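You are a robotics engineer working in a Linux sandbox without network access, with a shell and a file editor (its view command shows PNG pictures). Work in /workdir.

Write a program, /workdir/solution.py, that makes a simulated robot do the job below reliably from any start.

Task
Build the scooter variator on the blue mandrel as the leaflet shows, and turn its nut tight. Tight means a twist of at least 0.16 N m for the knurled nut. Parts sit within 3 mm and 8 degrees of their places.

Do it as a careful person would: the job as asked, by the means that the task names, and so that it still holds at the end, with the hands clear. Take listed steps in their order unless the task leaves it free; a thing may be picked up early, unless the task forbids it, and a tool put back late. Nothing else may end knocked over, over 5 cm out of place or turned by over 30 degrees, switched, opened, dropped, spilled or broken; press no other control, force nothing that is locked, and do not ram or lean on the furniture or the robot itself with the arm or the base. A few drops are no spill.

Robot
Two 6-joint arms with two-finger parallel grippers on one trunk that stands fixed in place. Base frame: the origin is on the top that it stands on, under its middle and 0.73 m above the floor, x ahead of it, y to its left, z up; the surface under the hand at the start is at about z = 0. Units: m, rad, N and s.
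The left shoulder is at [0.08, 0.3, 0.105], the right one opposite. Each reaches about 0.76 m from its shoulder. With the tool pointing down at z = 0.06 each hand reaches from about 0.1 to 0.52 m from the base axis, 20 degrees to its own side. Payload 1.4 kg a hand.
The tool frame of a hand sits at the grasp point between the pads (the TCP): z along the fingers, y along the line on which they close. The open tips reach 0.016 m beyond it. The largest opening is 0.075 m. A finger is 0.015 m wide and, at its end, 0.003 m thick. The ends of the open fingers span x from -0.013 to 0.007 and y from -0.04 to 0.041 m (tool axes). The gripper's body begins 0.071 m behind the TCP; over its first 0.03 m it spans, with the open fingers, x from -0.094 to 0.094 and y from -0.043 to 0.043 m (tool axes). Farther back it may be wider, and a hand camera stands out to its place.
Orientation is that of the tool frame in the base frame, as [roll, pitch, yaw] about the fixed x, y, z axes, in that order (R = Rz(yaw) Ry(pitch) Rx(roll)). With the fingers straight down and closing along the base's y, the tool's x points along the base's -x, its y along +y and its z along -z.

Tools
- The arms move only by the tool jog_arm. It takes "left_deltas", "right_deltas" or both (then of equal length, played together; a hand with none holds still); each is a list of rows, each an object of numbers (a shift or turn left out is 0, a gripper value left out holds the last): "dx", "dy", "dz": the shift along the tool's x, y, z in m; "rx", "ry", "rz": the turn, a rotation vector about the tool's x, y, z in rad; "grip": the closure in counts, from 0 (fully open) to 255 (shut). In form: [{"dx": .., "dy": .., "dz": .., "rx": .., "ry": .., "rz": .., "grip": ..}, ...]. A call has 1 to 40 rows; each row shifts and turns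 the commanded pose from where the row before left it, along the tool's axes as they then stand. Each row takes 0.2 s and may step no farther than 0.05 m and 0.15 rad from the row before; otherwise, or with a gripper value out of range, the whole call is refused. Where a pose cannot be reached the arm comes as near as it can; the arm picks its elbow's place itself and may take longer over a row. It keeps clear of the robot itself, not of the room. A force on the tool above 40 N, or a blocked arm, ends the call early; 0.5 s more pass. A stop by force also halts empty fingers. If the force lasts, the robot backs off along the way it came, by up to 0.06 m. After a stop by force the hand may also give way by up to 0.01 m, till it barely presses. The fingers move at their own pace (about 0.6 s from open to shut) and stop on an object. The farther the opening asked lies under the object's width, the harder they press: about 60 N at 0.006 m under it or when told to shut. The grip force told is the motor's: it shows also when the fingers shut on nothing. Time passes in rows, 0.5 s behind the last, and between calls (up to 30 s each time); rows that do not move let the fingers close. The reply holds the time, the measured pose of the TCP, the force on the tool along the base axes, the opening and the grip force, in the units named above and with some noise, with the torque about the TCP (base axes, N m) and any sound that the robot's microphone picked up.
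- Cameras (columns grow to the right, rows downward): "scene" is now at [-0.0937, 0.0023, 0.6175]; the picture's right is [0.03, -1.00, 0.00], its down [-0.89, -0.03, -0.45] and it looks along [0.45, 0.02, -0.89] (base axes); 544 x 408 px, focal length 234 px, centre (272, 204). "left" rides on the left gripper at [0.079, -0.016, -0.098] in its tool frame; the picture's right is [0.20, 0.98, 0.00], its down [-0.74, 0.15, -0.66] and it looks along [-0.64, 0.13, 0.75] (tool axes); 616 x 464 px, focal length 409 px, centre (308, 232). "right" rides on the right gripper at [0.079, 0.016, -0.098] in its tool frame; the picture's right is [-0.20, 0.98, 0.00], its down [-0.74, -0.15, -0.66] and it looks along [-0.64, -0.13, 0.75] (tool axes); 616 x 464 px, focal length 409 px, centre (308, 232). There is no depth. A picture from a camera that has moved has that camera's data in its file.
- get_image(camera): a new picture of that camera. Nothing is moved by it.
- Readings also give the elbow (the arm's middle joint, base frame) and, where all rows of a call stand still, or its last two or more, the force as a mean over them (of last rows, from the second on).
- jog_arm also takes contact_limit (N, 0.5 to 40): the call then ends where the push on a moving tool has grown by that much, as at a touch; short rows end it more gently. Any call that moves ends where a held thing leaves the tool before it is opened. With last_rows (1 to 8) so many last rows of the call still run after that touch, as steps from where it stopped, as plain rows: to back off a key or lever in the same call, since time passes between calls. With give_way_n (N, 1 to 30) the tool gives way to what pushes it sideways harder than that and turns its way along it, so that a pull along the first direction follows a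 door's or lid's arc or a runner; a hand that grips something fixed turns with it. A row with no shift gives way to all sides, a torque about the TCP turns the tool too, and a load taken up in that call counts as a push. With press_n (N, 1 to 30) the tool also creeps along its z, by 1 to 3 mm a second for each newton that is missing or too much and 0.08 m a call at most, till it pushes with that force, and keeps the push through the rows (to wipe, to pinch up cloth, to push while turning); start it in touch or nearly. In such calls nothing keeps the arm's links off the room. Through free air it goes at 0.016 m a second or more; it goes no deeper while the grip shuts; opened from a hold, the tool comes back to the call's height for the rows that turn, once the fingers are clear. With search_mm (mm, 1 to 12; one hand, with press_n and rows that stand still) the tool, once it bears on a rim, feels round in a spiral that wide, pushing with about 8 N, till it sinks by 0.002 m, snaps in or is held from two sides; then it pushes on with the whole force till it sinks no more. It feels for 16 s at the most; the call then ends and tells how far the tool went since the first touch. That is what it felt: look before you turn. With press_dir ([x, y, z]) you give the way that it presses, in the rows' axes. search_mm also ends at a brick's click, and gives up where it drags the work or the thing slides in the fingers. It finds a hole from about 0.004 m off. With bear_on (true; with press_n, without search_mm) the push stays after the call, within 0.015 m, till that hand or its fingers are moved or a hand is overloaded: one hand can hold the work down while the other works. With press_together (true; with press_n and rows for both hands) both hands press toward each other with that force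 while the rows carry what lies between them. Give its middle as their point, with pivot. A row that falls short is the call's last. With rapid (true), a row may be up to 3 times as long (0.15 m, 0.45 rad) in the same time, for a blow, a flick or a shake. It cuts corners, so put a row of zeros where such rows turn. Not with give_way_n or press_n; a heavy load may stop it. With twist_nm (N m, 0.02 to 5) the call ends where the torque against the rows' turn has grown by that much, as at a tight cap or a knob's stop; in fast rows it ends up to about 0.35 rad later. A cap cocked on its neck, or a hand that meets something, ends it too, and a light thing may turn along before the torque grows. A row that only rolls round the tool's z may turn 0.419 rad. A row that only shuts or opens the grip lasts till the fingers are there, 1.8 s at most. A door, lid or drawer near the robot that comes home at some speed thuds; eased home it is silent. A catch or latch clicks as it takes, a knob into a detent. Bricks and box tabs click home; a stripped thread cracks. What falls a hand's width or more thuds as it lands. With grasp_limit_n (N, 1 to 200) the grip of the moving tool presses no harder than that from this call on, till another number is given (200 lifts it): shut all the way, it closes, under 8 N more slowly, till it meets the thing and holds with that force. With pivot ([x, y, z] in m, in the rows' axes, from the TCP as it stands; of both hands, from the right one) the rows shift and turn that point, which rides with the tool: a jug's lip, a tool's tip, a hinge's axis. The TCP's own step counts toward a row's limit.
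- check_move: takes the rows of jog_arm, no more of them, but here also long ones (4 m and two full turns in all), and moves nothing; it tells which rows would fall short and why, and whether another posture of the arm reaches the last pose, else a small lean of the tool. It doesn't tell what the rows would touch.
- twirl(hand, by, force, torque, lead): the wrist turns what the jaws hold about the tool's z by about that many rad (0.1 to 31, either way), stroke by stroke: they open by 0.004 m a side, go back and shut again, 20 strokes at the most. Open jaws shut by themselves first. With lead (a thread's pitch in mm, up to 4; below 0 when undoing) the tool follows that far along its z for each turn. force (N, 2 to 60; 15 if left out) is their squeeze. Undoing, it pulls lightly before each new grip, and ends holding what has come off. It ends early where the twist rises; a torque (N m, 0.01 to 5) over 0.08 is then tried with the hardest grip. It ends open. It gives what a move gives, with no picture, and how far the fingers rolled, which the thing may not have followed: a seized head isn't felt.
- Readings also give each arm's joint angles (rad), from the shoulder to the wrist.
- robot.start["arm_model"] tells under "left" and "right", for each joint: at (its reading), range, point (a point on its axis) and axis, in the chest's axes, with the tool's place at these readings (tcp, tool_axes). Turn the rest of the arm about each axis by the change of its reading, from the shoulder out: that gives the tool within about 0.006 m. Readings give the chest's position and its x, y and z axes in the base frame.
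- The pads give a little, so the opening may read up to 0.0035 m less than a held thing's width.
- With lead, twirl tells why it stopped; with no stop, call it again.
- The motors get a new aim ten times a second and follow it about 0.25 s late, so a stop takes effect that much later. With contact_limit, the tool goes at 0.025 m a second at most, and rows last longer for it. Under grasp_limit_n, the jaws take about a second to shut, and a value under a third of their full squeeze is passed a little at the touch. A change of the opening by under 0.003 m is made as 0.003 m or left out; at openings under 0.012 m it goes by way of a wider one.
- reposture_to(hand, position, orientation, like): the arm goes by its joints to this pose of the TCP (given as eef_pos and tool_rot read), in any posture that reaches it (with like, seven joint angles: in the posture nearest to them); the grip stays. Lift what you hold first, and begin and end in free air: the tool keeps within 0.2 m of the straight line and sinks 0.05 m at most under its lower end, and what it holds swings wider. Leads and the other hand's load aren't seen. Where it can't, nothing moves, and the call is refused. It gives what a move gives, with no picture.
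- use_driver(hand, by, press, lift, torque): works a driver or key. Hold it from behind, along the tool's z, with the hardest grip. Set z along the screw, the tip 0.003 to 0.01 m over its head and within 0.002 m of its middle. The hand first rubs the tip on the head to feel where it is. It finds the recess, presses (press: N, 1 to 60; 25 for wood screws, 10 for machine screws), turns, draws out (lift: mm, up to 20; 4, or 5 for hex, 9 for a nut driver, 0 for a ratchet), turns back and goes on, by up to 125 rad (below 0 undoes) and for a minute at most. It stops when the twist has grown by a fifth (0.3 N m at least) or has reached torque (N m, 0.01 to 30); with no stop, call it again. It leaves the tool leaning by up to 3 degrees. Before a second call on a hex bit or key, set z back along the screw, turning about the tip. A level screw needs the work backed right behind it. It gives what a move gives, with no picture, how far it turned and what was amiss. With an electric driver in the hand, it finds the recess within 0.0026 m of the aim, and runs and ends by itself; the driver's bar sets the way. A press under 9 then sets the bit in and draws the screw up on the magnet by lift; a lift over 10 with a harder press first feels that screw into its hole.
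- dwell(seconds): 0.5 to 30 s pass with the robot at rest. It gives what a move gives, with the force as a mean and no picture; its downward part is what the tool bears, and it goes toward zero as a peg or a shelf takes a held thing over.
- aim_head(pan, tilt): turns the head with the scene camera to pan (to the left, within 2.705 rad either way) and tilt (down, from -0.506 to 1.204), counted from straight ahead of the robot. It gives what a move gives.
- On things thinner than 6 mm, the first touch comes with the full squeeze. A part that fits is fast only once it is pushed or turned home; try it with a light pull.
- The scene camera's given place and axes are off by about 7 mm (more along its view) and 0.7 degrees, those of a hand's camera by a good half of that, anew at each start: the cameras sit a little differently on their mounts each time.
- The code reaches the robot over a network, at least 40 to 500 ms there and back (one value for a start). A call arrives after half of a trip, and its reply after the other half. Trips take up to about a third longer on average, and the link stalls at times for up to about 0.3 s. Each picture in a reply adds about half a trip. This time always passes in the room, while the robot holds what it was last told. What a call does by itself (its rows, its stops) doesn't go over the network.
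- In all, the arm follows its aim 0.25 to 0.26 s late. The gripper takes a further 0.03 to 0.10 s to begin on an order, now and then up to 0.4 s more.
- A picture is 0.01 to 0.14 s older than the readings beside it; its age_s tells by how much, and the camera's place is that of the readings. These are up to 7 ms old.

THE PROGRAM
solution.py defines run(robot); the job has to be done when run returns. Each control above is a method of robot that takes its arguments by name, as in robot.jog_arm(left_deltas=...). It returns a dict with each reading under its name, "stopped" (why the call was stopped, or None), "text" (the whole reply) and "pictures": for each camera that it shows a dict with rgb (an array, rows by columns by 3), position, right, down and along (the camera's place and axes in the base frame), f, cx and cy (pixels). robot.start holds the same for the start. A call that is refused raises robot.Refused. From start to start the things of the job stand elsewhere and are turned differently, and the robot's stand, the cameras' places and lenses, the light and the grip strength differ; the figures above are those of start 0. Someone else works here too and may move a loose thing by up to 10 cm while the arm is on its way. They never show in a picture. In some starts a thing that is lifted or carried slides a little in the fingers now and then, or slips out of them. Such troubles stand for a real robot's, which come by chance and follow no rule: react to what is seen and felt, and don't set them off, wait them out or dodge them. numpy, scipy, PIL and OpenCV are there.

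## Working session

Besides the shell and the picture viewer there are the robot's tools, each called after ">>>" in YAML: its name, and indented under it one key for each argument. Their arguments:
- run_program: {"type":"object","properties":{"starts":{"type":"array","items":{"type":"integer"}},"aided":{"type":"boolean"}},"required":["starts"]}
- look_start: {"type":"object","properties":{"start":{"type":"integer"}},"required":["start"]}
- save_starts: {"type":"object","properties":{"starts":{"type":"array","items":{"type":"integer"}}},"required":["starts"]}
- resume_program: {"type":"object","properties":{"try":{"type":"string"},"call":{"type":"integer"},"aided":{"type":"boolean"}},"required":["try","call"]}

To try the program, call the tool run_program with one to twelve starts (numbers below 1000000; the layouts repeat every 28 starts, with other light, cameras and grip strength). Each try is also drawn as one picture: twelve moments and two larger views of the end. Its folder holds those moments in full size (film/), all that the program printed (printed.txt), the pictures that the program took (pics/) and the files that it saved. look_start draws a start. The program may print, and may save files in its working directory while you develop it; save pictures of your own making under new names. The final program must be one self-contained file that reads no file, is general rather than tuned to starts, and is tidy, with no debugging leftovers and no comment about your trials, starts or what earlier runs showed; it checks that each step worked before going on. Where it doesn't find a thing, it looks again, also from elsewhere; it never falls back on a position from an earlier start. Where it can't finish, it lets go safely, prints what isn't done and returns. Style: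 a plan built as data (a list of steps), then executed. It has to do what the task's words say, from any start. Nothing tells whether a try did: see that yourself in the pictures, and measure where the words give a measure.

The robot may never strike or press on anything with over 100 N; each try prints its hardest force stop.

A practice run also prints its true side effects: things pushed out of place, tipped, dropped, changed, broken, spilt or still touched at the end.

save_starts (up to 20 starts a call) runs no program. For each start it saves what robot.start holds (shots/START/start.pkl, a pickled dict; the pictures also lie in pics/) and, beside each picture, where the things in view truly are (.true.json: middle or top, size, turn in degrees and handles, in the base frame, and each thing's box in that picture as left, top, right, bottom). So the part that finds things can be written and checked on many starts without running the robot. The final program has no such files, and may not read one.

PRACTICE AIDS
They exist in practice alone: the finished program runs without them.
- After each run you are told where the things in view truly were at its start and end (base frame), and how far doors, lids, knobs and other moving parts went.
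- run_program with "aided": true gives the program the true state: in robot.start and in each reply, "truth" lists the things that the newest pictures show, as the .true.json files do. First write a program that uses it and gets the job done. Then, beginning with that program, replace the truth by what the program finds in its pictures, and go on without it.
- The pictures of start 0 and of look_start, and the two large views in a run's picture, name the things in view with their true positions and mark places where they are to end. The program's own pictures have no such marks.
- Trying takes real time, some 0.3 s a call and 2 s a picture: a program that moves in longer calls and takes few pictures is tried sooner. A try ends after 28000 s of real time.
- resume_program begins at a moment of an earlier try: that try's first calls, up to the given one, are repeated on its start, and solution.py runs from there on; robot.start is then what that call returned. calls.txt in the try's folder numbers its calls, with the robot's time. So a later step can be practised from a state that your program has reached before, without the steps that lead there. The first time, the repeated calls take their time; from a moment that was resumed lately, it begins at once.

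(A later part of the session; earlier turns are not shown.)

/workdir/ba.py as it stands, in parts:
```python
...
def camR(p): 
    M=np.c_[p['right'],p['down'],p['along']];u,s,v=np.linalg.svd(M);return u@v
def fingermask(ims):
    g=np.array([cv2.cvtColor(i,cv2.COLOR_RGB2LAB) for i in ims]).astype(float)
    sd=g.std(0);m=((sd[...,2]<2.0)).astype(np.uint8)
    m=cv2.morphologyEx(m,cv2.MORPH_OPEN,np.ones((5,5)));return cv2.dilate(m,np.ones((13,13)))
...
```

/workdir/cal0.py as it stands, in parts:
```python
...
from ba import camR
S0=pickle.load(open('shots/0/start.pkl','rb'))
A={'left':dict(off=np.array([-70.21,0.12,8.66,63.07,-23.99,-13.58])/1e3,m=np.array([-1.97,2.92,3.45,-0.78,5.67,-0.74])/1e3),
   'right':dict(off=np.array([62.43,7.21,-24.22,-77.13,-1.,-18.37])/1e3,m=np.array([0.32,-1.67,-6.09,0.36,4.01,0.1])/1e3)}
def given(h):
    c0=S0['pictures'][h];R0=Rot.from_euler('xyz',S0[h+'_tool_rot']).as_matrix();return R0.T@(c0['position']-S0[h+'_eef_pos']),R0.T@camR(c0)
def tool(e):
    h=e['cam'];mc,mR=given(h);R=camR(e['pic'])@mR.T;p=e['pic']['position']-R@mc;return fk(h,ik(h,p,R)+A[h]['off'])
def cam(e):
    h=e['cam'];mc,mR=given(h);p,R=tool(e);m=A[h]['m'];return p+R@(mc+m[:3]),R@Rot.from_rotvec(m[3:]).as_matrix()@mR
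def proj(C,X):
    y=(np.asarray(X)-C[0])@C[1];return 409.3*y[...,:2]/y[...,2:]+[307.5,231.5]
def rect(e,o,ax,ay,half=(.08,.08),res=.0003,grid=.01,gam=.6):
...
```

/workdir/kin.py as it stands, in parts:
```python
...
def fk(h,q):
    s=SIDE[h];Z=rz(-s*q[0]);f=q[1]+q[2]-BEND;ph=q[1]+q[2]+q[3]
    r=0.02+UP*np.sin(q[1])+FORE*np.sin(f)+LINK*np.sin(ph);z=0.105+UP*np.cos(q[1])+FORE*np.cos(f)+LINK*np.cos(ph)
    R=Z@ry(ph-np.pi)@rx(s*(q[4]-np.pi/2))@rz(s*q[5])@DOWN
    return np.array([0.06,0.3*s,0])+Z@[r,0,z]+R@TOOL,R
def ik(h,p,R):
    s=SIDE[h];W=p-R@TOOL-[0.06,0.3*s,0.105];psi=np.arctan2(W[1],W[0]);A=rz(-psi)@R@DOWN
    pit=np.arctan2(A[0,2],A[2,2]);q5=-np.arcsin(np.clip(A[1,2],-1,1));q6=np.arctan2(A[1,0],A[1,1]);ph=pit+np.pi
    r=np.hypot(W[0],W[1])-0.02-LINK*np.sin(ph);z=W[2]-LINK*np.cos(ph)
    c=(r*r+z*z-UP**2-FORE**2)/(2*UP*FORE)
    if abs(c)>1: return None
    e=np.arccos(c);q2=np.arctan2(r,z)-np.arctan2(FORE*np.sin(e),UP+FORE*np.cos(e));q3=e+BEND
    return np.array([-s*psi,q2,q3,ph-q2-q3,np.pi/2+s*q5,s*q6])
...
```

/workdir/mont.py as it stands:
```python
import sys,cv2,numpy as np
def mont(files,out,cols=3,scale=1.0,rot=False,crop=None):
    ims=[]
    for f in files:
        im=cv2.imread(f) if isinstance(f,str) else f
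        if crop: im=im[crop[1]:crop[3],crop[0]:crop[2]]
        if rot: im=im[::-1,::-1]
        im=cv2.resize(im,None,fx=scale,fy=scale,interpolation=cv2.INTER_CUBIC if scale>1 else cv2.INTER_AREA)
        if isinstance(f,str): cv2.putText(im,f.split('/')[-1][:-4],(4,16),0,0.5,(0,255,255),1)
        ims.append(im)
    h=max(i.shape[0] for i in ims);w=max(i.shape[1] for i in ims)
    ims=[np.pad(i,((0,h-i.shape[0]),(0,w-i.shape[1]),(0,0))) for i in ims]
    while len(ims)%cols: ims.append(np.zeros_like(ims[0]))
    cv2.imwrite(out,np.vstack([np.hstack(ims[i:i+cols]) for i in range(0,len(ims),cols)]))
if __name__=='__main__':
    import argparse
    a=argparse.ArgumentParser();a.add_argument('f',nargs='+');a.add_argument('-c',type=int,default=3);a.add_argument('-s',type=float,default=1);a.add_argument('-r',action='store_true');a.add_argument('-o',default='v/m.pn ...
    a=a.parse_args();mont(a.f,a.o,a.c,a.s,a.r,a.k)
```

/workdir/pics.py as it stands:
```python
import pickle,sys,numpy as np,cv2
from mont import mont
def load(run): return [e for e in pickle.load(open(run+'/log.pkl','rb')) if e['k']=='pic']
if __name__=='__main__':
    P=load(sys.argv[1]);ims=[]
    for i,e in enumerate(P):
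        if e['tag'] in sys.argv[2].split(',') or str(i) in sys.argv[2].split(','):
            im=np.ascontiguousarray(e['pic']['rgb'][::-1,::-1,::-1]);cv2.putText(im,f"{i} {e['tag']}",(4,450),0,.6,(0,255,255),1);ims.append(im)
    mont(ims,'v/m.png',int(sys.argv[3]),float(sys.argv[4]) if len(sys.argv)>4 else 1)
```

View /workdir/v/m.png

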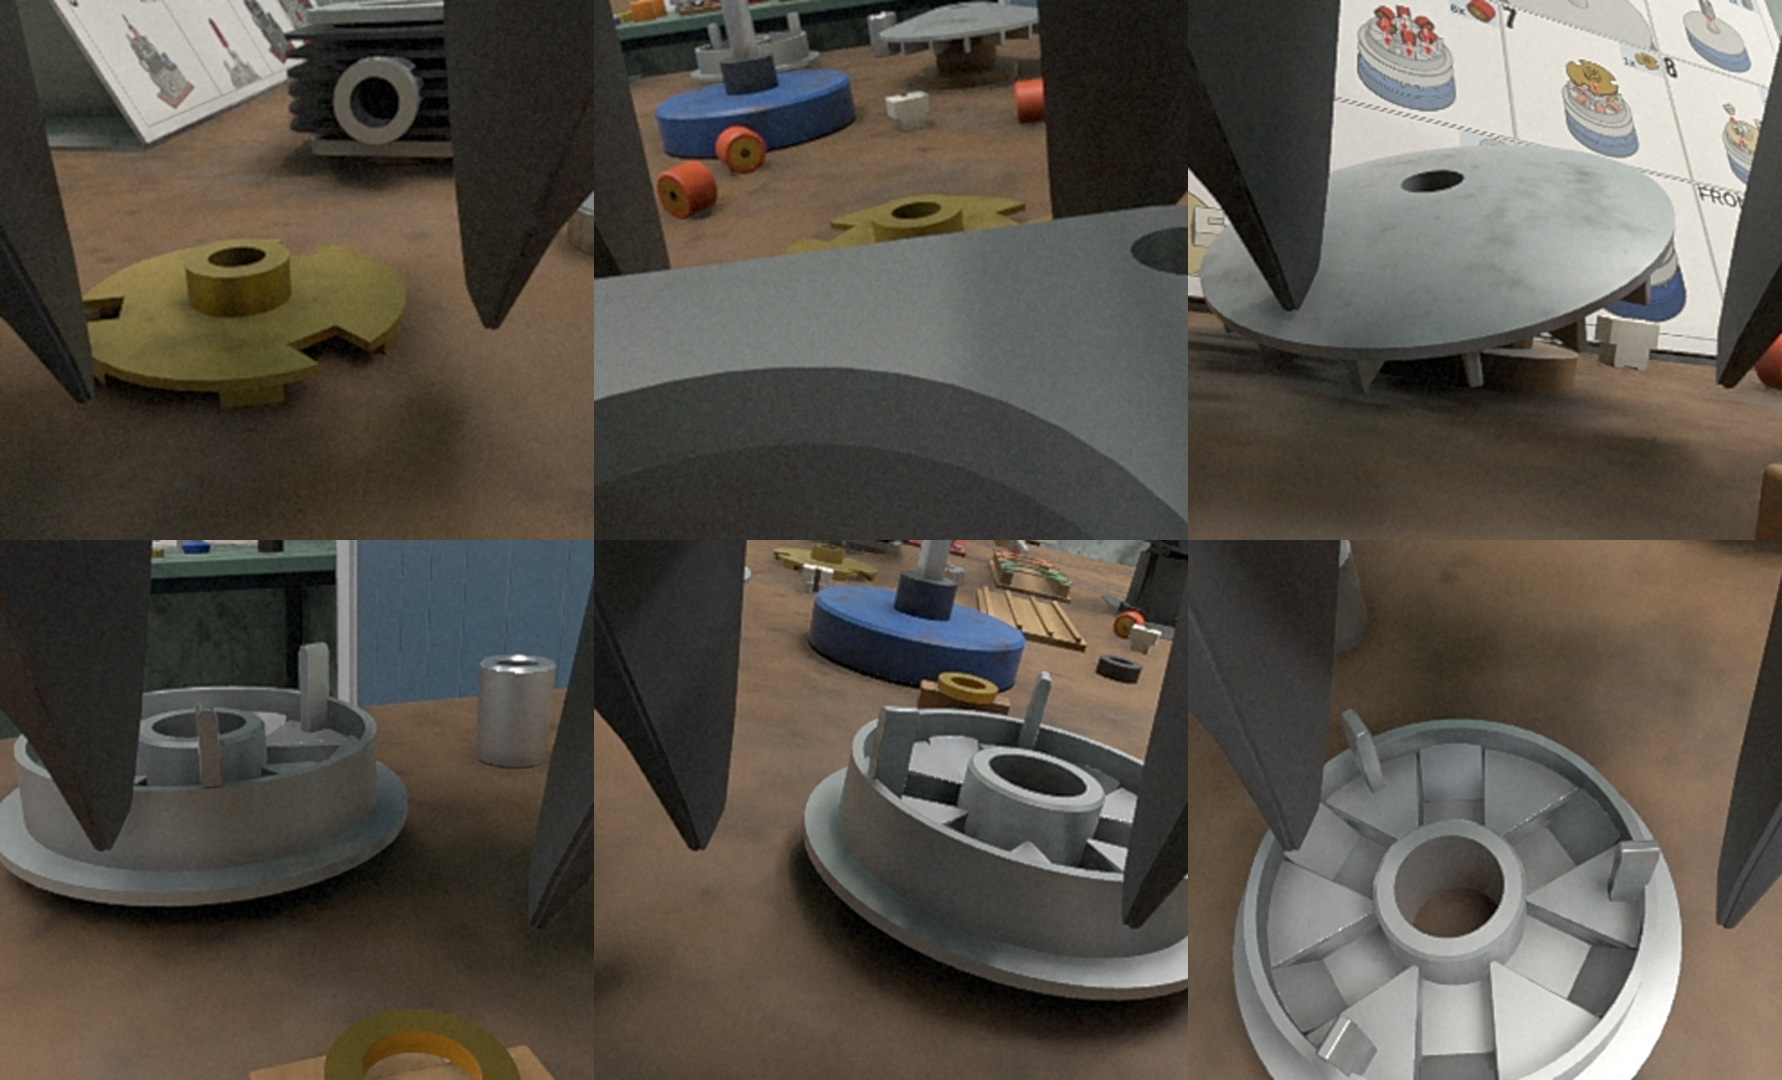

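```bash
cd /workdir; cat > prof.py <<'E'
from cal0 import *
from pics import *
from scipy.optimize import minimize
P5=load('runs/005_start0');P6=load('runs/006_start0')
def grads(e):
    if 'gx' not in e:
        g=cv2.GaussianBlur(np.log(e['pic']['rgb'].astype(np.float32)+20),(0,0),.7)
        e['gx']=cv2.Sobel(g,-1,1,0)/8;e['gy']=cv2.Sobel(g,-1,0,1)/8
    return e['gx'],e['gy']
def score(e,C,c,rz_,n=120):
    gx,gy=grads(e);a=np.linspace(0,2*np.pi,n,endpoint=False);r,z=rz_[:,:1],rz_[:,1:]
    X=np.stack([c[0]+r*np.cos(a),c[1]+r*np.sin(a),z+0*a],-1);uv=proj(C,X).astype(np.float32);t=np.roll(uv,1,1)-np.roll(uv,-1,1);t/=np.linalg.norm(t,axis=-1,keepdims=True)+1e-9
    s=lambda g:cv2.remap(g,uv[...,0].copy(),uv[...,1].copy(),cv2.INTER_LINEAR)
    gn=np.linalg.norm(s(gx)*t[...,1:]-s(gy)*t[...,:1],axis=-1);gt=np.linalg.norm(s(gx)*t[...,:1]+s(gy)*t[...,1:],axis=-1)
    return np.clip(np.sqrt(gn)-np.sqrt(gt),0,1).mean(1)
def hough(es,c,rr,zz,top=12,iters=3):
    R,Z=np.meshgrid(np.arange(*rr,.0002),np.arange(*zz,.0002));G=np.c_[R.ravel(),Z.ravel()];Cs=[cam(e) for e in es]
    from scipy.ndimage import maximum_filter
    for it in range(iters):
        H=sum(np.concatenate([score(e,C,c,G[i:i+20000]) for i in range(0,len(G),20000)]) for e,C in zip(es,Cs)).reshape(R.shape)/len(es)
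        pk=np.argwhere(H==maximum_filter(H,7));pk=pk[np.argsort(-H[tuple(pk.T)])][:top];Q=np.array([[R[tuple(k)],Z[tuple(k)]] for k in pk])
        if it==iters-1: break
        for i,(e,C) in enumerate(zip(es,Cs)):
            C0=cam(e);best=None
            for x0 in ([0,0,0],C[0]-C0[0],[.0007,0,0],[-.0007,0,0],[0,.0007,0],[0,-.0007,0]):
                x0=np.array(x0,float);s=minimize(lambda x:-score(e,(C0[0]+x,C0[1]),c,Q[:5]).mean()+2e3*x@x,x0,method='Nelder-Mead',options=dict(initial_simplex=x0+np.r_[np.zeros((1,3)),np.eye(3)*.0005],xatol=2e-5))
                if best is None or s.fun<best.fun: best=s
            Cs[i]=(C0[0]+best.x,C0[1])
    print([((C[0]-cam(e)[0])*1000).round(1).tolist() for e,C in zip(es,Cs)])
    print([(round(float(q[0])*1000,1),round(float(q[1])*1000,1),round(float(H[tuple(k)]),3)) for q,k in zip(Q,pk)])
    for e,C in zip(es,Cs): e['C']=C
    return Q
if __name__=='__main__':
    print('mandrel');hough([P5[i] for i in (6,7,8,9,10)],(.275,.045),(.003,.058),(-.002,.135),16)
    print('sliding');hough([P5[0],P6[17],P6[18],P6[19],P6[20]],(.237,.26),(.008,.058),(-.002,.04),16)
    print('fixed');hough([P5[4],P5[5],P5[10]],(.402,.12),(.005,.058),(-.002,.05))
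    print('ramp');hough([P5[15],P6[11],P6[13]],(.359,-.176),(.004,.045),(-.002,.022))
    print('shim');hough([P5[6],P5[7]],(.25,.141),(.004,.016),(.01,.022),6)
    print('boss');hough([P5[1],P5[2],P6[17]],(.347,.294),(.004,.016),(-.002,.037),6)
E
python3 prof.py
```

```text
mandrel
[[-0.2, -0.1, -0.2], [0.0, 0.1, -0.2], [0.4, 0.5, -0.1], [-0.1, -0.1, 0.0], [-0.2, -0.6, 0.2]]
[(3.0, 110.2, 0.11), (6.2, 111.6, 0.107), (4.6, 111.2, 0.102), (10.6, 110.8, 0.096), (11.0, 112.8, 0.088), (3.0, 50.0, 0.084), (10.4, 108.6, 0.08), (6.0, 108.8, 0.078), (8.6, 109.0, 0.077), (32.6, 34.6, 0.077), (3.0, 112.6, 0.076), (3.0, 13.8, 0.072), (11.6, 129.8, 0.069), (7.8, 10.0, 0.069), (5.8, 114.2, 0.068), (4.8, 113.8, 0.068)]
sliding
[[0.0, -0.4, -0.0], [0.0, -0.7, -0.4], [0.4, 0.2, 0.0], [0.4, -0.1, 0.4], [-0.4, -0.0, -0.4]]
[(27.0, 36.4, 0.133), (28.0, 34.4, 0.118), (27.8, 31.4, 0.117), (30.4, 32.2, 0.114), (26.0, 39.2, 0.111), (30.0, 33.6, 0.108), (31.8, 30.8, 0.105), (32.0, 33.0, 0.105), (31.0, 35.2, 0.103), (30.8, 38.4, 0.102), (31.4, 34.2, 0.102), (24.2, 37.8, 0.101), (28.6, 29.0, 0.1), (34.0, 26.6, 0.096), (39.4, 9.6, 0.096), (32.0, 27.4, 0.096)]
fixed
[[0.3, 0.1, 0.1], [-0.0, -0.0, -0.0], [0.0, -0.6, -0.1]]
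[(36.8, 32.4, 0.107), (52.2, 36.0, 0.098), (53.2, 35.0, 0.097), (35.4, 39.6, 0.096), (11.8, 27.2, 0.095), (48.8, 36.8, 0.093), (43.0, 37.4, 0.09), (44.8, 37.4, 0.089), (20.6, 25.6, 0.089), (13.6, 23.2, 0.089), (32.0, 45.0, 0.089), (33.6, 42.8, 0.089)]
ramp
[[0.0, 0.0, 0.1], [-0.6, -0.5, 0.3], [-0.0, -0.3, -0.1]]
[(15.8, 10.4, 0.078), (20.4, 7.2, 0.075), (6.6, -2.0, 0.074), (17.6, 12.0, 0.072), (17.2, 9.2, 0.069), (22.4, 5.8, 0.065), (28.0, 7.2, 0.064), (26.8, 7.8, 0.063), (18.6, 10.0, 0.063), (11.0, 7.8, 0.063), (12.8, 8.8, 0.062), (37.6, 10.2, 0.062)]
shim
[[0.0, -0.3, 0.2], [-0.8, -0.3, -0.5]]
[(12.0, 12.6, 0.091), (11.0, 14.2, 0.089), (4.0, 12.2, 0.086), (11.6, 10.4, 0.082), (5.2, 19.2, 0.073), (6.2, 17.4, 0.066)]
boss
[[0.1, -0.1, 0.1], [0.1, 0.1, 0.0], [-0.1, 0.2, 0.0]]
[(5.0, 24.6, 0.057), (4.0, 29.8, 0.053), (5.0, 16.4, 0.053), (10.6, 2.0, 0.051), (6.0, 21.4, 0.049), (5.2, 15.2, 0.049)]
```

```bash
cd /workdir; python3 - <<'E'
from prof import *
X,Y=np.eye(3)[:2]
ims=[rect(P5[0],(.237,.26,.03),X,Y,(.06,.06)),rect(P6[19],(.237,.26,.03),X,Y,(.06,.06)),rect(P5[10],(.275,.045,.025),X,Y,(.06,.06)),rect(P6[13],(.359,-.176,.009),X,Y,(.06,.06))]
mont(ims,'v/m.png',4)
E
```

```text
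(no output)
```

View /workdir/v/m.png

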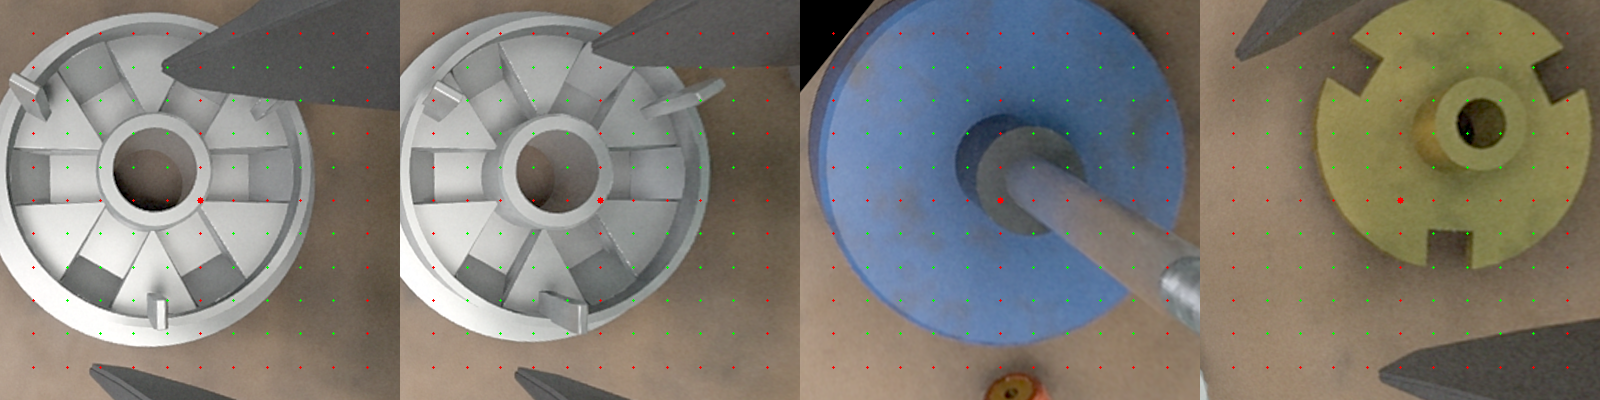

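```bash
cd /workdir; mkdir -p src; cat > calib_dev.py <<'E'
import pickle,numpy as np,cv2,sys,time
from kin import *
from ba import camR
from scipy.sparse import coo_matrix
np.set_printoptions(precision=2,suppress=True,linewidth=200)
def ex(v): return Rot.from_rotvec(v).as_matrix()
def lg(R): return Rot.from_matrix(R).as_rotvec()
def given(S,h):
    c0=S['pictures'][h];R0=Rot.from_euler('xyz',S[h+'_tool_rot']).as_matrix();return R0.T@(c0['position']-S[h+'_eef_pos']),R0.T@camR(c0)
def prep(S,P):
    from ba import fingermask
    sift=cv2.SIFT_create(1500,contrastThreshold=0.01)
    masks={h:fingermask([e['pic']['rgb'] for e in P if e['cam']==h]) for h in {e['cam'] for e in P}}
    for e in P:
        h=e['cam'];mc,mR=given(S,h);R=camR(e['pic'])@mR.T;p=e['pic']['position']-R@mc;e['q']=ik(h,p,R);e['mount']=mc,mR
        rgb=e['pic']['rgb'];g=cv2.cvtColor(rgb,cv2.COLOR_RGB2GRAY);g=cv2.GaussianBlur(g,(0,0),0.8);g=cv2.createCLAHE(3,(4,4)).apply(g)
        k,d=sift.detectAndCompute(g,(1-masks[h])*255);uv=np.array([x.pt for x in k])-.25;e['d']=np.sqrt(d/d.sum(1,keepdims=True));e['uv']=uv;e['size']=np.array([x.size for x in k])
        r=np.c_[(uv-[307.5,231.5])/409.3,np.ones(len(uv))];e['ray']=r/np.linalg.norm(r,axis=1,keepdims=True)
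def matches(P):
    out=[]
    for i,a in enumerate(P):
        for j,b in enumerate(P[:i]):
            s=a['d']@b['d'].T;k=s.argmax(1);top=np.partition(s,-2,axis=1)[:,-2:]
            ok=(s.argmax(0)[k]==np.arange(len(k)))&(1-top[:,1]<.6*(1-top[:,0]))
            out+=[(i,j,*a['ray'][m],*b['ray'][k[m]],max(a['size'][m],b['size'][k[m]])) for m in np.flatnonzero(ok)]
    return np.array(out)
def campose(e,x):
    p,R=fk(e['cam'],e['q']+x[:6]);return p+R@(e['mount'][0]+x[6:9]),R@ex(x[9:12])@e['mount'][1]
def meet(ca,da,cb,db):
    n=np.cross(da,db);nn=(n*n).sum(1)+1e-9;w=cb-ca
    ta=(np.cross(w,db)*n).sum(1)/nn;tb=(np.cross(w,da)*n).sum(1)/nn
    miss=(w*n).sum(1)/np.sqrt(nn)/np.hypot(ta,tb)
    return miss,(ca+ta[:,None]*da+cb+tb[:,None]*db)/2,np.minimum(ta,tb),np.sqrt(nn)
def solve(P,M,extra=None,iters=24,verbose=True):
    n=len(P);ia,ib=M[:,0].astype(int),M[:,1].astype(int);ra,rb=M[:,2:5],M[:,5:8];size=M[:,8]
    N=24+6*n;x=np.zeros(N);arm=[0 if e['cam']=='left' else 12 for e in P]
    sig=np.r_[np.tile([.02,.02,.02,.06,.04,.04]+[.004]*3+[.007]*3,2),np.tile([.003,.002,.002,.003,.003,.004],n)]
    def local(x,i): return x[arm[i]:arm[i]+12]+np.r_[x[24+6*i:30+6*i],np.zeros(6)]
    for it in range(iters):
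        scale=max(.0008,.05*.7**it)
        C=[campose(e,local(x,i)) for i,e in enumerate(P)];c=np.array([k[0] for k in C]);R=np.array([k[1] for k in C])
        B=np.zeros((6*n,N))
        for i,e in enumerate(P):
            for k in range(12):
                c2,R2=campose(e,local(x,i)+1e-5*np.eye(12)[k]);col=np.r_[c2-c[i],lg(R2@R[i].T)]/1e-5
                B[6*i:6*i+6,arm[i]+k]=col
                if k<6 and it>8: B[6*i:6*i+6,24+6*i+k]=col
        a=[c[ia],np.einsum('nij,nj->ni',R[ia],ra),c[ib],np.einsum('nij,nj->ni',R[ib],rb)]
        r,X,t,par=meet(*a);J=np.zeros((len(r),12));Jz=np.zeros((len(r),12))
        for k in range(12):
            b=list(a);e_=1e-6*np.eye(3)[k%3];b[k//3]=a[k//3]+(np.cross(e_,a[k//3]) if k//3%2 else e_);m=meet(*b);J[:,k]=(m[0]-r)/1e-6;Jz[:,k]=(m[1][:,2]-X[:,2])/1e-6
        ok=(t>.08)&(t<1.2)&(par>.08)&(X[:,2]>-.05)
        sg=scale*np.maximum(1,size/5)
        w=ok/(1+(r/sg/1.5)**2)**2/sg**2/4
        cols=np.c_[6*ia[:,None]+np.arange(6),6*ib[:,None]+np.arange(6)]
        H=np.diag(1/sig**2);g=x/sig**2
        sz=np.hypot(sg*t/par,.0005)*1.5;wz=ok*(abs(r)<2*sg)*(size>4)*(X[:,0]<.47)*(it>10)/(1+(X[:,2]/np.maximum(sz,.012*.7**(it-10)))**2)**2/sz**2/4*(extra is None)
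        for JJ,rr,ww in ((J,r,w),(Jz,X[:,2],wz)):
            S=coo_matrix(((JJ*np.sqrt(ww)[:,None]).ravel(),(np.repeat(np.arange(len(r)),12),cols.ravel())),(len(r),6*n)).tocsr()
            H+=B.T@(S.T@S).toarray()@B;g+=B.T@(S.T@(rr*np.sqrt(ww)))
        x-=np.linalg.solve(H,g)
    inl=ok&(abs(r)<2*sg);cross=np.array(arm)[ia]!=np.array(arm)[ib]
    if verbose:
        print('matches',len(r),'inl',inl.sum(),'cross',(inl&cross).sum(),'bench',(inl&(abs(X[:,2])<sz)&(size>4)).sum(),'med px',np.median(abs(r[inl]))*409)
        sd=np.sqrt(np.diag(np.linalg.inv(H)))
        print(' L',x[:12]*1e3,'\n R',x[12:24]*1e3,'\n sd',sd[:12]*1e3)
    return x,X[inl],size[inl]
if __name__=='__main__':
    from pics import load
    S=pickle.load(open('shots/0/start.pkl','rb'));P=load('runs/004_start0');t=time.time();prep(S,P);M=matches(P);print(time.time()-t)
    x,X,size=solve(P,M,extra=1);print(time.time()-t)
    k=(X[:,0]<.45)&(size>4);print(np.histogram(X[k,2]*1000,np.arange(-11,30,2))[0])
    x,X,size=solve(P,M);k=(X[:,0]<.45)&(size>4);print(np.histogram(X[k,2]*1000,np.arange(-11,30,2))[0])
    pickle.dump(x,open('x0.pkl','wb'))
E
python3 calib_dev.py
python3 - <<'E'
s=open('/workdir/cal0.py').read()
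s=s.replace("def given(h):","x=pickle.load(open('x0.pkl','rb'));A={'left':dict(off=x[:6],m=x[6:12]),'right':dict(off=x[12:18],m=x[18:24])}\ndef given(h):")
open('/workdir/cal0.py','w').write(s)
E
python3 - <<'E'
from prof import *
X,Y=np.eye(3)[:2]
ims=[rect(P5[0],(.237,.26,.03),X,Y,(.06,.06)),rect(P6[19],(.237,.26,.03),X,Y,(.06,.06)),rect(P5[10],(.275,.045,.025),X,Y,(.06,.06)),rect(P6[13],(.359,-.176,.009),X,Y,(.06,.06))]
mont(ims,'v/m.png',4)
E
```

```text
12.767807483673096
matches 114029 inl 68818 cross 25994 bench 504 med px 0.14206155338475865
 L [-70.38  -2.23   8.77  64.65 -24.65 -11.47  -1.55   2.85   3.43  -3.58   4.24  -0.63] 
 R [ 67.21   3.08 -18.13 -81.71   4.18 -17.15  -0.13  -1.63  -6.16  -1.32   3.08   0.08] 
 sd [1.96 2.3  4.96 4.54 2.08 6.97 0.35 0.85 0.72 1.39 1.37 6.75]
22.736981868743896
[  1   1   3   2   7  29  77 144 101  94 140 148  96  61  98 253  92  28   9  14]
matches 114029 inl 68847 cross 25992 bench 998 med px 0.14190670755139786
 L [-70.79  -1.85  21.07  54.44 -25.65 -12.22  -1.42   2.9    4.33  -3.83   3.87  -0.64] 
 R [ 65.03   0.74  -1.54 -93.98   1.74 -17.67   0.01  -1.74  -5.63  -0.87   2.79   0.11] 
 sd [1.94 2.28 4.03 3.88 1.95 6.96 0.35 0.85 0.69 1.39 1.35 6.75]
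[  1   2  12  40 101 132 104  99 161 132  72  67 150 216  49  21   8  12   7  12]
```

View /workdir/v/m.png

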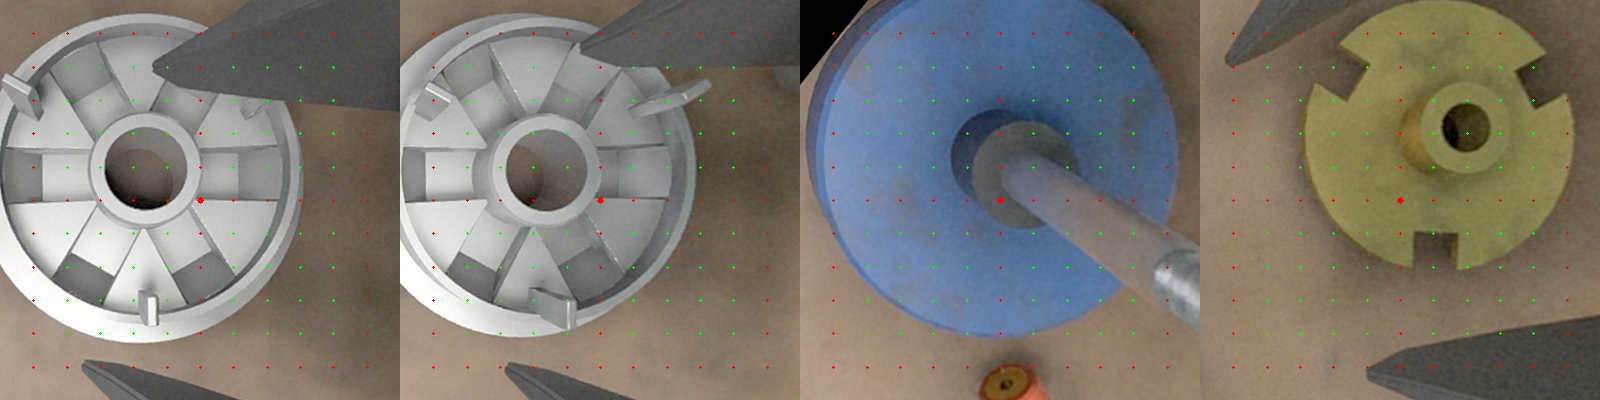

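```bash
cd /workdir; python3 - <<'E'
s=open('calib_dev.py').read()
s=s.replace("return p+R@(e['mount'][0]+x[6:9]),","return p+x[12:15]+R@(e['mount'][0]+x[6:9]),")
s=s.replace("N=24+6*n","N=30+6*n").replace("else 12 for","else 15 for").replace("[.02,.02,.02,.06,.04,.04]+[.004]*3+[.007]*3","[.004,.02,.02,.06,.04,.04]+[.004]*3+[.007]*3+[.02,.01,.01]")
s=s.replace("x[arm[i]:arm[i]+12]+np.r_[x[24+6*i:30+6*i],np.zeros(6)]","x[arm[i]:arm[i]+15]+np.r_[x[30+6*i:36+6*i],np.zeros(9)]")
s=s.replace("""            for k in range(12):
                c2,R2=campose(e,local(x,i)+1e-5*np.eye(12)[k])""","""            for k in range(15):
                c2,R2=campose(e,local(x,i)+1e-5*np.eye(15)[k])""").replace("24+6*i+k","30+6*i+k")
s=s.replace("x[:12]*1e3,'\\n R',x[12:24]*1e3,'\\n sd',sd[:12]*1e3","x[:15]*1e3,'\\n R',x[15:30]*1e3,'\\n sd',sd[:15]*1e3")
open('calib_dev.py','w').write(s)
s=open('cal0.py').read()
s=s.replace("m=x[6:12]),'right':dict(off=x[12:18],m=x[18:24])}","m=x[6:12],b=x[12:15]),'right':dict(off=x[15:21],m=x[21:27],b=x[27:30])}").replace("return fk(h,ik(h,p,R)+A[h]['off'])","p,R=fk(h,ik(h,p,R)+A[h]['off']);return p+A[h]['b'],R")
open('cal0.py','w').write(s)
E
python3 calib_dev.py
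python3 - <<'E'
from prof import *
X,Y=np.eye(3)[:2]
ims=[rect(P5[0],(.237,.26,.03),X,Y,(.06,.06)),rect(P6[19],(.237,.26,.03),X,Y,(.06,.06)),rect(P5[10],(.275,.045,.025),X,Y,(.06,.06)),rect(P6[13],(.359,-.176,.009),X,Y,(.06,.06))]
mont(ims,'v/m.png',4)
for h in A:
    q=np.delete(S0['arm_model'][h]['at'],2);print(h,'tcp error at start',(fk(h,q+A[h]['off'])[0]+A[h]['b']-fk(h,q)[0])*1000)
E
```

```text
11.166791915893555
matches 114029 inl 68824 cross 25988 bench 893 med px 0.14143641276765243
 L [ -0.16   0.23   1.39  69.45 -26.49 -10.    -1.3    2.82   2.41  -4.18   4.29  -0.68  22.02   1.12  -4.06] 
 R [  0.36   8.37  -9.47 -93.77   5.61 -15.69   0.41  -1.83  -4.23  -1.1    3.16   0.22 -22.1   -1.16   4.02] 
 sd [ 3.07  2.41  5.62  5.31  2.11  6.97  0.37  0.85  0.76  1.37  1.36  6.75 14.18  7.09  7.15]
20.01603364944458
[  3   1   3  11  46 104 120  94  79 159 135  71  51  52 135  40  19   8   9   7]
matches 114029 inl 68821 cross 25990 bench 1000 med px 0.14145118243078075
 L [ -0.18  -0.19   1.71  69.13 -26.16 -10.17  -1.35   2.78   2.4   -4.29   4.45  -0.66  22.01   1.03  -6.24] 
 R [  0.35   7.84  -8.79 -94.46   5.66 -15.62   0.4   -1.82  -4.31  -1.1    3.22   0.22 -22.08  -1.08   1.74] 
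 sd [ 3.07  2.38  5.6   5.27  2.01  6.97  0.37  0.85  0.76  1.37  1.35  6.75 14.18  7.09  1.75]
[  1   4  12  47 107 123  91  83 159 129  69  49  59 128  34  18   8   9   7   5]
left tcp error at start [ 5.08 -2.64 -2.82]
right tcp error at start [ 2.73 -2.37 -2.83]
```

View /workdir/v/m.png

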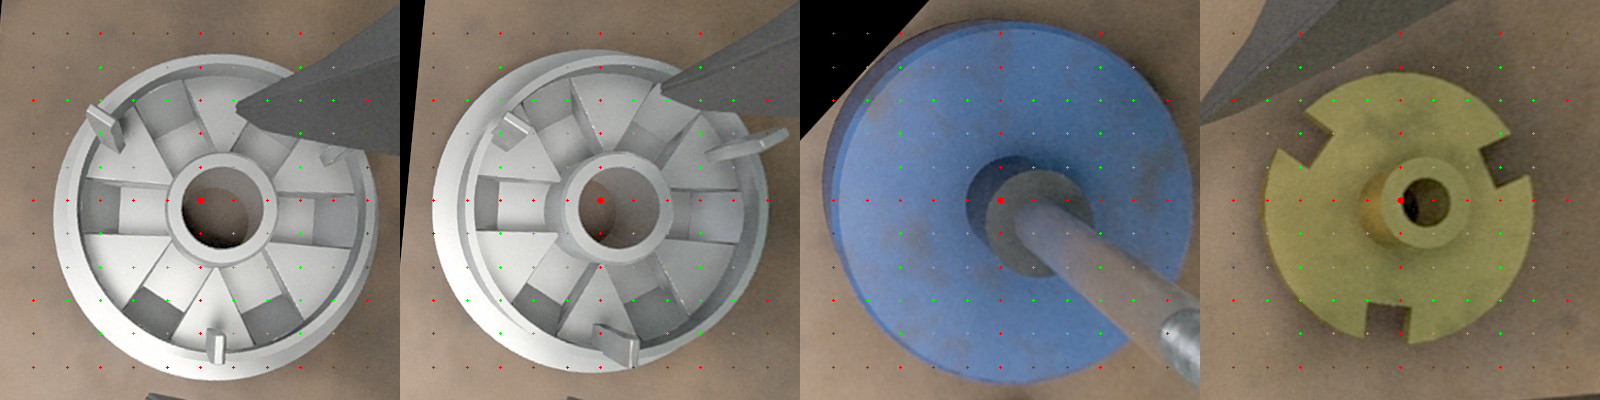

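```bash
cd /workdir; python3 - <<'E'
s=open('calib_dev.py').read()
s=s.replace("return p+x[12:15]+R@","p=p+fk(e['cam'],e['q0'])[0]-fk(e['cam'],e['q0']+x[:6]-dq)[0];return p+x[12:15]+R@").replace("def campose(e,x):","def campose(e,x,dq):")
s=s.replace("e['mount']=mc,mR","e['mount']=mc,mR;e['q0']=np.delete(S['arm_model'][h]['at'],2)")
s=s.replace("campose(e,local(x,i))","campose(e,local(x,i),x[30+6*i:36+6*i])").replace("campose(e,local(x,i)+1e-5*np.eye(15)[k])","campose(e,local(x,i)+1e-5*np.eye(15)[k],x[30+6*i:36+6*i])")
s=s.replace("if k<6 and it>8: B[6*i:6*i+6,30+6*i+k]=col","""if k<6 and it>8:
                    c2,R2=campose(e,local(x,i)+1e-5*np.eye(15)[k],x[30+6*i:36+6*i]+1e-5*np.eye(6)[k]);B[6*i:6*i+6,30+6*i+k]=np.r_[c2-c[i],lg(R2@R[i].T)]/1e-5""")
s=s.replace("[.02,.01,.01]","[.002,.002,.002]").replace("[.004,.02,.02,","[.004,.006,.006,")
s=s.replace("    x,X,size=solve(P,M);k=(X[:,0]<.45)&(size>4);print(np.histogram(X[k,2]*1000,np.arange(-11,30,2))[0])\n","")
open('calib_dev.py','w').write(s)
s=open('cal0.py').read()
s=s.replace("def given(h):","""for h in A:
    q=np.delete(S0['arm_model'][h]['at'],2);A[h]['b']=A[h]['b']+fk(h,q)[0]-fk(h,q+A[h]['off'])[0]
def given(h):""")
open('cal0.py','w').write(s)
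s=open('prof.py').read()
s=s.replace("def hough(es,c,rr,zz,top=12,iters=3):\n","""def hough(es,c,rr,zz,seed,top=12,iters=3):
    g=np.arange(-.004,.0041,.0005);c=max(((c[0]+a,c[1]+b) for a in g for b in g),key=lambda c:sum(score(e,cam(e),c,np.array([[r,z+d] for r,z in seed for d in np.arange(-.003,.0031,.0005)])).reshape(len(seed),-1).max(1).sum() for e in es));print(np.round(c,4))
""")
s=s.replace("(-.002,.135),16","(-.002,.135),[(.055,0),(.053,.025)],16").replace("(-.002,.04),16","(-.002,.04),[(.0125,.03),(.045,.031)],16").replace("(-.002,.05))","(-.002,.05),[(.054,.035),(.0075,.046)])").replace("(-.002,.022))","(-.002,.022),[(.0415,.008),(.007,.018)])").replace("(.01,.022),6","(.01,.022),[(.012,.019),(.0075,.019)],6").replace("(-.002,.037),6","(-.002,.037),[(.012,0),(.0075,.034)],6")
open('prof.py','w').write(s)
E
python3 calib_dev.py; python3 prof.py
```

```text
11.272984504699707
matches 114029 inl 68829 cross 25989 bench 803 med px 0.14167964219852103
 L [ -1.07   0.03   0.63  70.49 -26.12 -10.11  -1.37   2.81   2.47  -4.07   4.22  -0.79   0.94  -0.23  -0.04] 
 R [  1.14   5.91  -2.9  -98.36   5.31 -15.97   0.36  -1.8   -4.38  -0.97   3.26   0.33  -0.94   0.23   0.04] 
 sd [2.74 2.18 4.17 4.24 2.09 6.92 0.36 0.85 0.74 1.37 1.35 6.72 1.62 1.5  1.52]
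23.021875619888306
[  2   1   3   8  30  83 148 102  95 143 147  89  69 113 219  85  22  12  10   8]
mandrel
[0.28 0.05]
[[2.1, 0.6, 0.1], [0.5, 1.5, 0.7], [-0.4, -0.1, -0.1], [-0.9, -0.8, 0.1], [0.8, -0.2, -0.2]]
[(54.6, 26.2, 0.245), (14.6, 27.8, 0.235), (14.8, 45.6, 0.234), (3.0, 130.0, 0.184), (3.0, 132.2, 0.181), (52.6, 28.0, 0.176), (54.8, 4.6, 0.126), (3.0, 128.8, 0.123), (18.0, 30.6, 0.122), (3.8, 133.2, 0.116), (3.8, 112.4, 0.115), (3.0, 19.2, 0.113), (4.6, 20.6, 0.107), (14.6, 37.4, 0.104), (3.2, 113.2, 0.103), (55.8, 8.2, 0.1)]
sliding
[0.24 0.26]
[[0.3, -0.0, 0.3], [0.3, -0.3, 0.1], [0.7, 2.4, -1.1], [0.3, 0.2, 0.7], [0.3, -0.7, 1.6]]
[(12.6, 30.6, 0.41), (12.6, 33.6, 0.313), (56.0, 11.4, 0.294), (44.2, 31.4, 0.262), (44.0, 32.8, 0.256), (44.4, 29.4, 0.237), (16.4, 32.2, 0.233), (55.8, 14.4, 0.208), (46.8, 30.0, 0.166), (46.2, 32.2, 0.162), (47.4, 6.0, 0.154), (47.6, 13.0, 0.152), (46.6, 14.2, 0.15), (47.2, 8.4, 0.149), (47.6, 14.4, 0.143), (16.4, 22.8, 0.141)]
fixed
[0.4  0.12]
[[0.2, 1.5, -0.3], [0.6, 1.1, 0.0], [-0.0, -0.3, -0.2]]
[(7.2, 47.6, 0.46), (54.2, 38.4, 0.252), (54.2, 36.0, 0.19), (19.0, 9.4, 0.119), (11.8, 27.6, 0.114), (31.4, 9.6, 0.108), (13.6, 48.0, 0.107), (5.0, 24.6, 0.102), (45.0, 22.0, 0.098), (51.8, 32.8, 0.098), (14.2, 46.0, 0.095), (5.4, 17.8, 0.094)]
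ramp
[ 0.36 -0.17]
[[-0.7, -1.5, -0.0], [-0.1, 0.0, 0.1], [0.5, 0.3, 0.7]]
[(7.0, 18.6, 0.486), (7.0, 21.2, 0.318), (41.6, 8.2, 0.247), (13.0, 18.6, 0.241), (10.0, 19.8, 0.201), (4.0, 14.6, 0.19), (13.0, 10.8, 0.176), (4.0, 20.0, 0.166), (13.2, 21.2, 0.157), (13.0, 8.2, 0.149), (41.8, 10.6, 0.121), (11.2, 9.8, 0.115)]
shim
[0.25 0.14]
[[0.0, 0.1, 0.3], [0.2, 0.5, 0.0]]
[(7.4, 14.8, 0.326), (12.0, 15.2, 0.268), (10.8, 20.2, 0.191), (4.6, 21.8, 0.173), (5.8, 21.8, 0.165), (9.6, 21.8, 0.15)]
boss
[0.35 0.29]
[[0.1, -0.5, -0.1], [-0.1, 0.3, 0.1], [-0.7, 0.5, 0.1]]
[(7.0, 35.8, 0.439), (12.0, 35.8, 0.314), (9.6, 33.6, 0.24), (4.0, 32.8, 0.204), (9.6, 35.8, 0.188), (11.6, 3.2, 0.103)]
```

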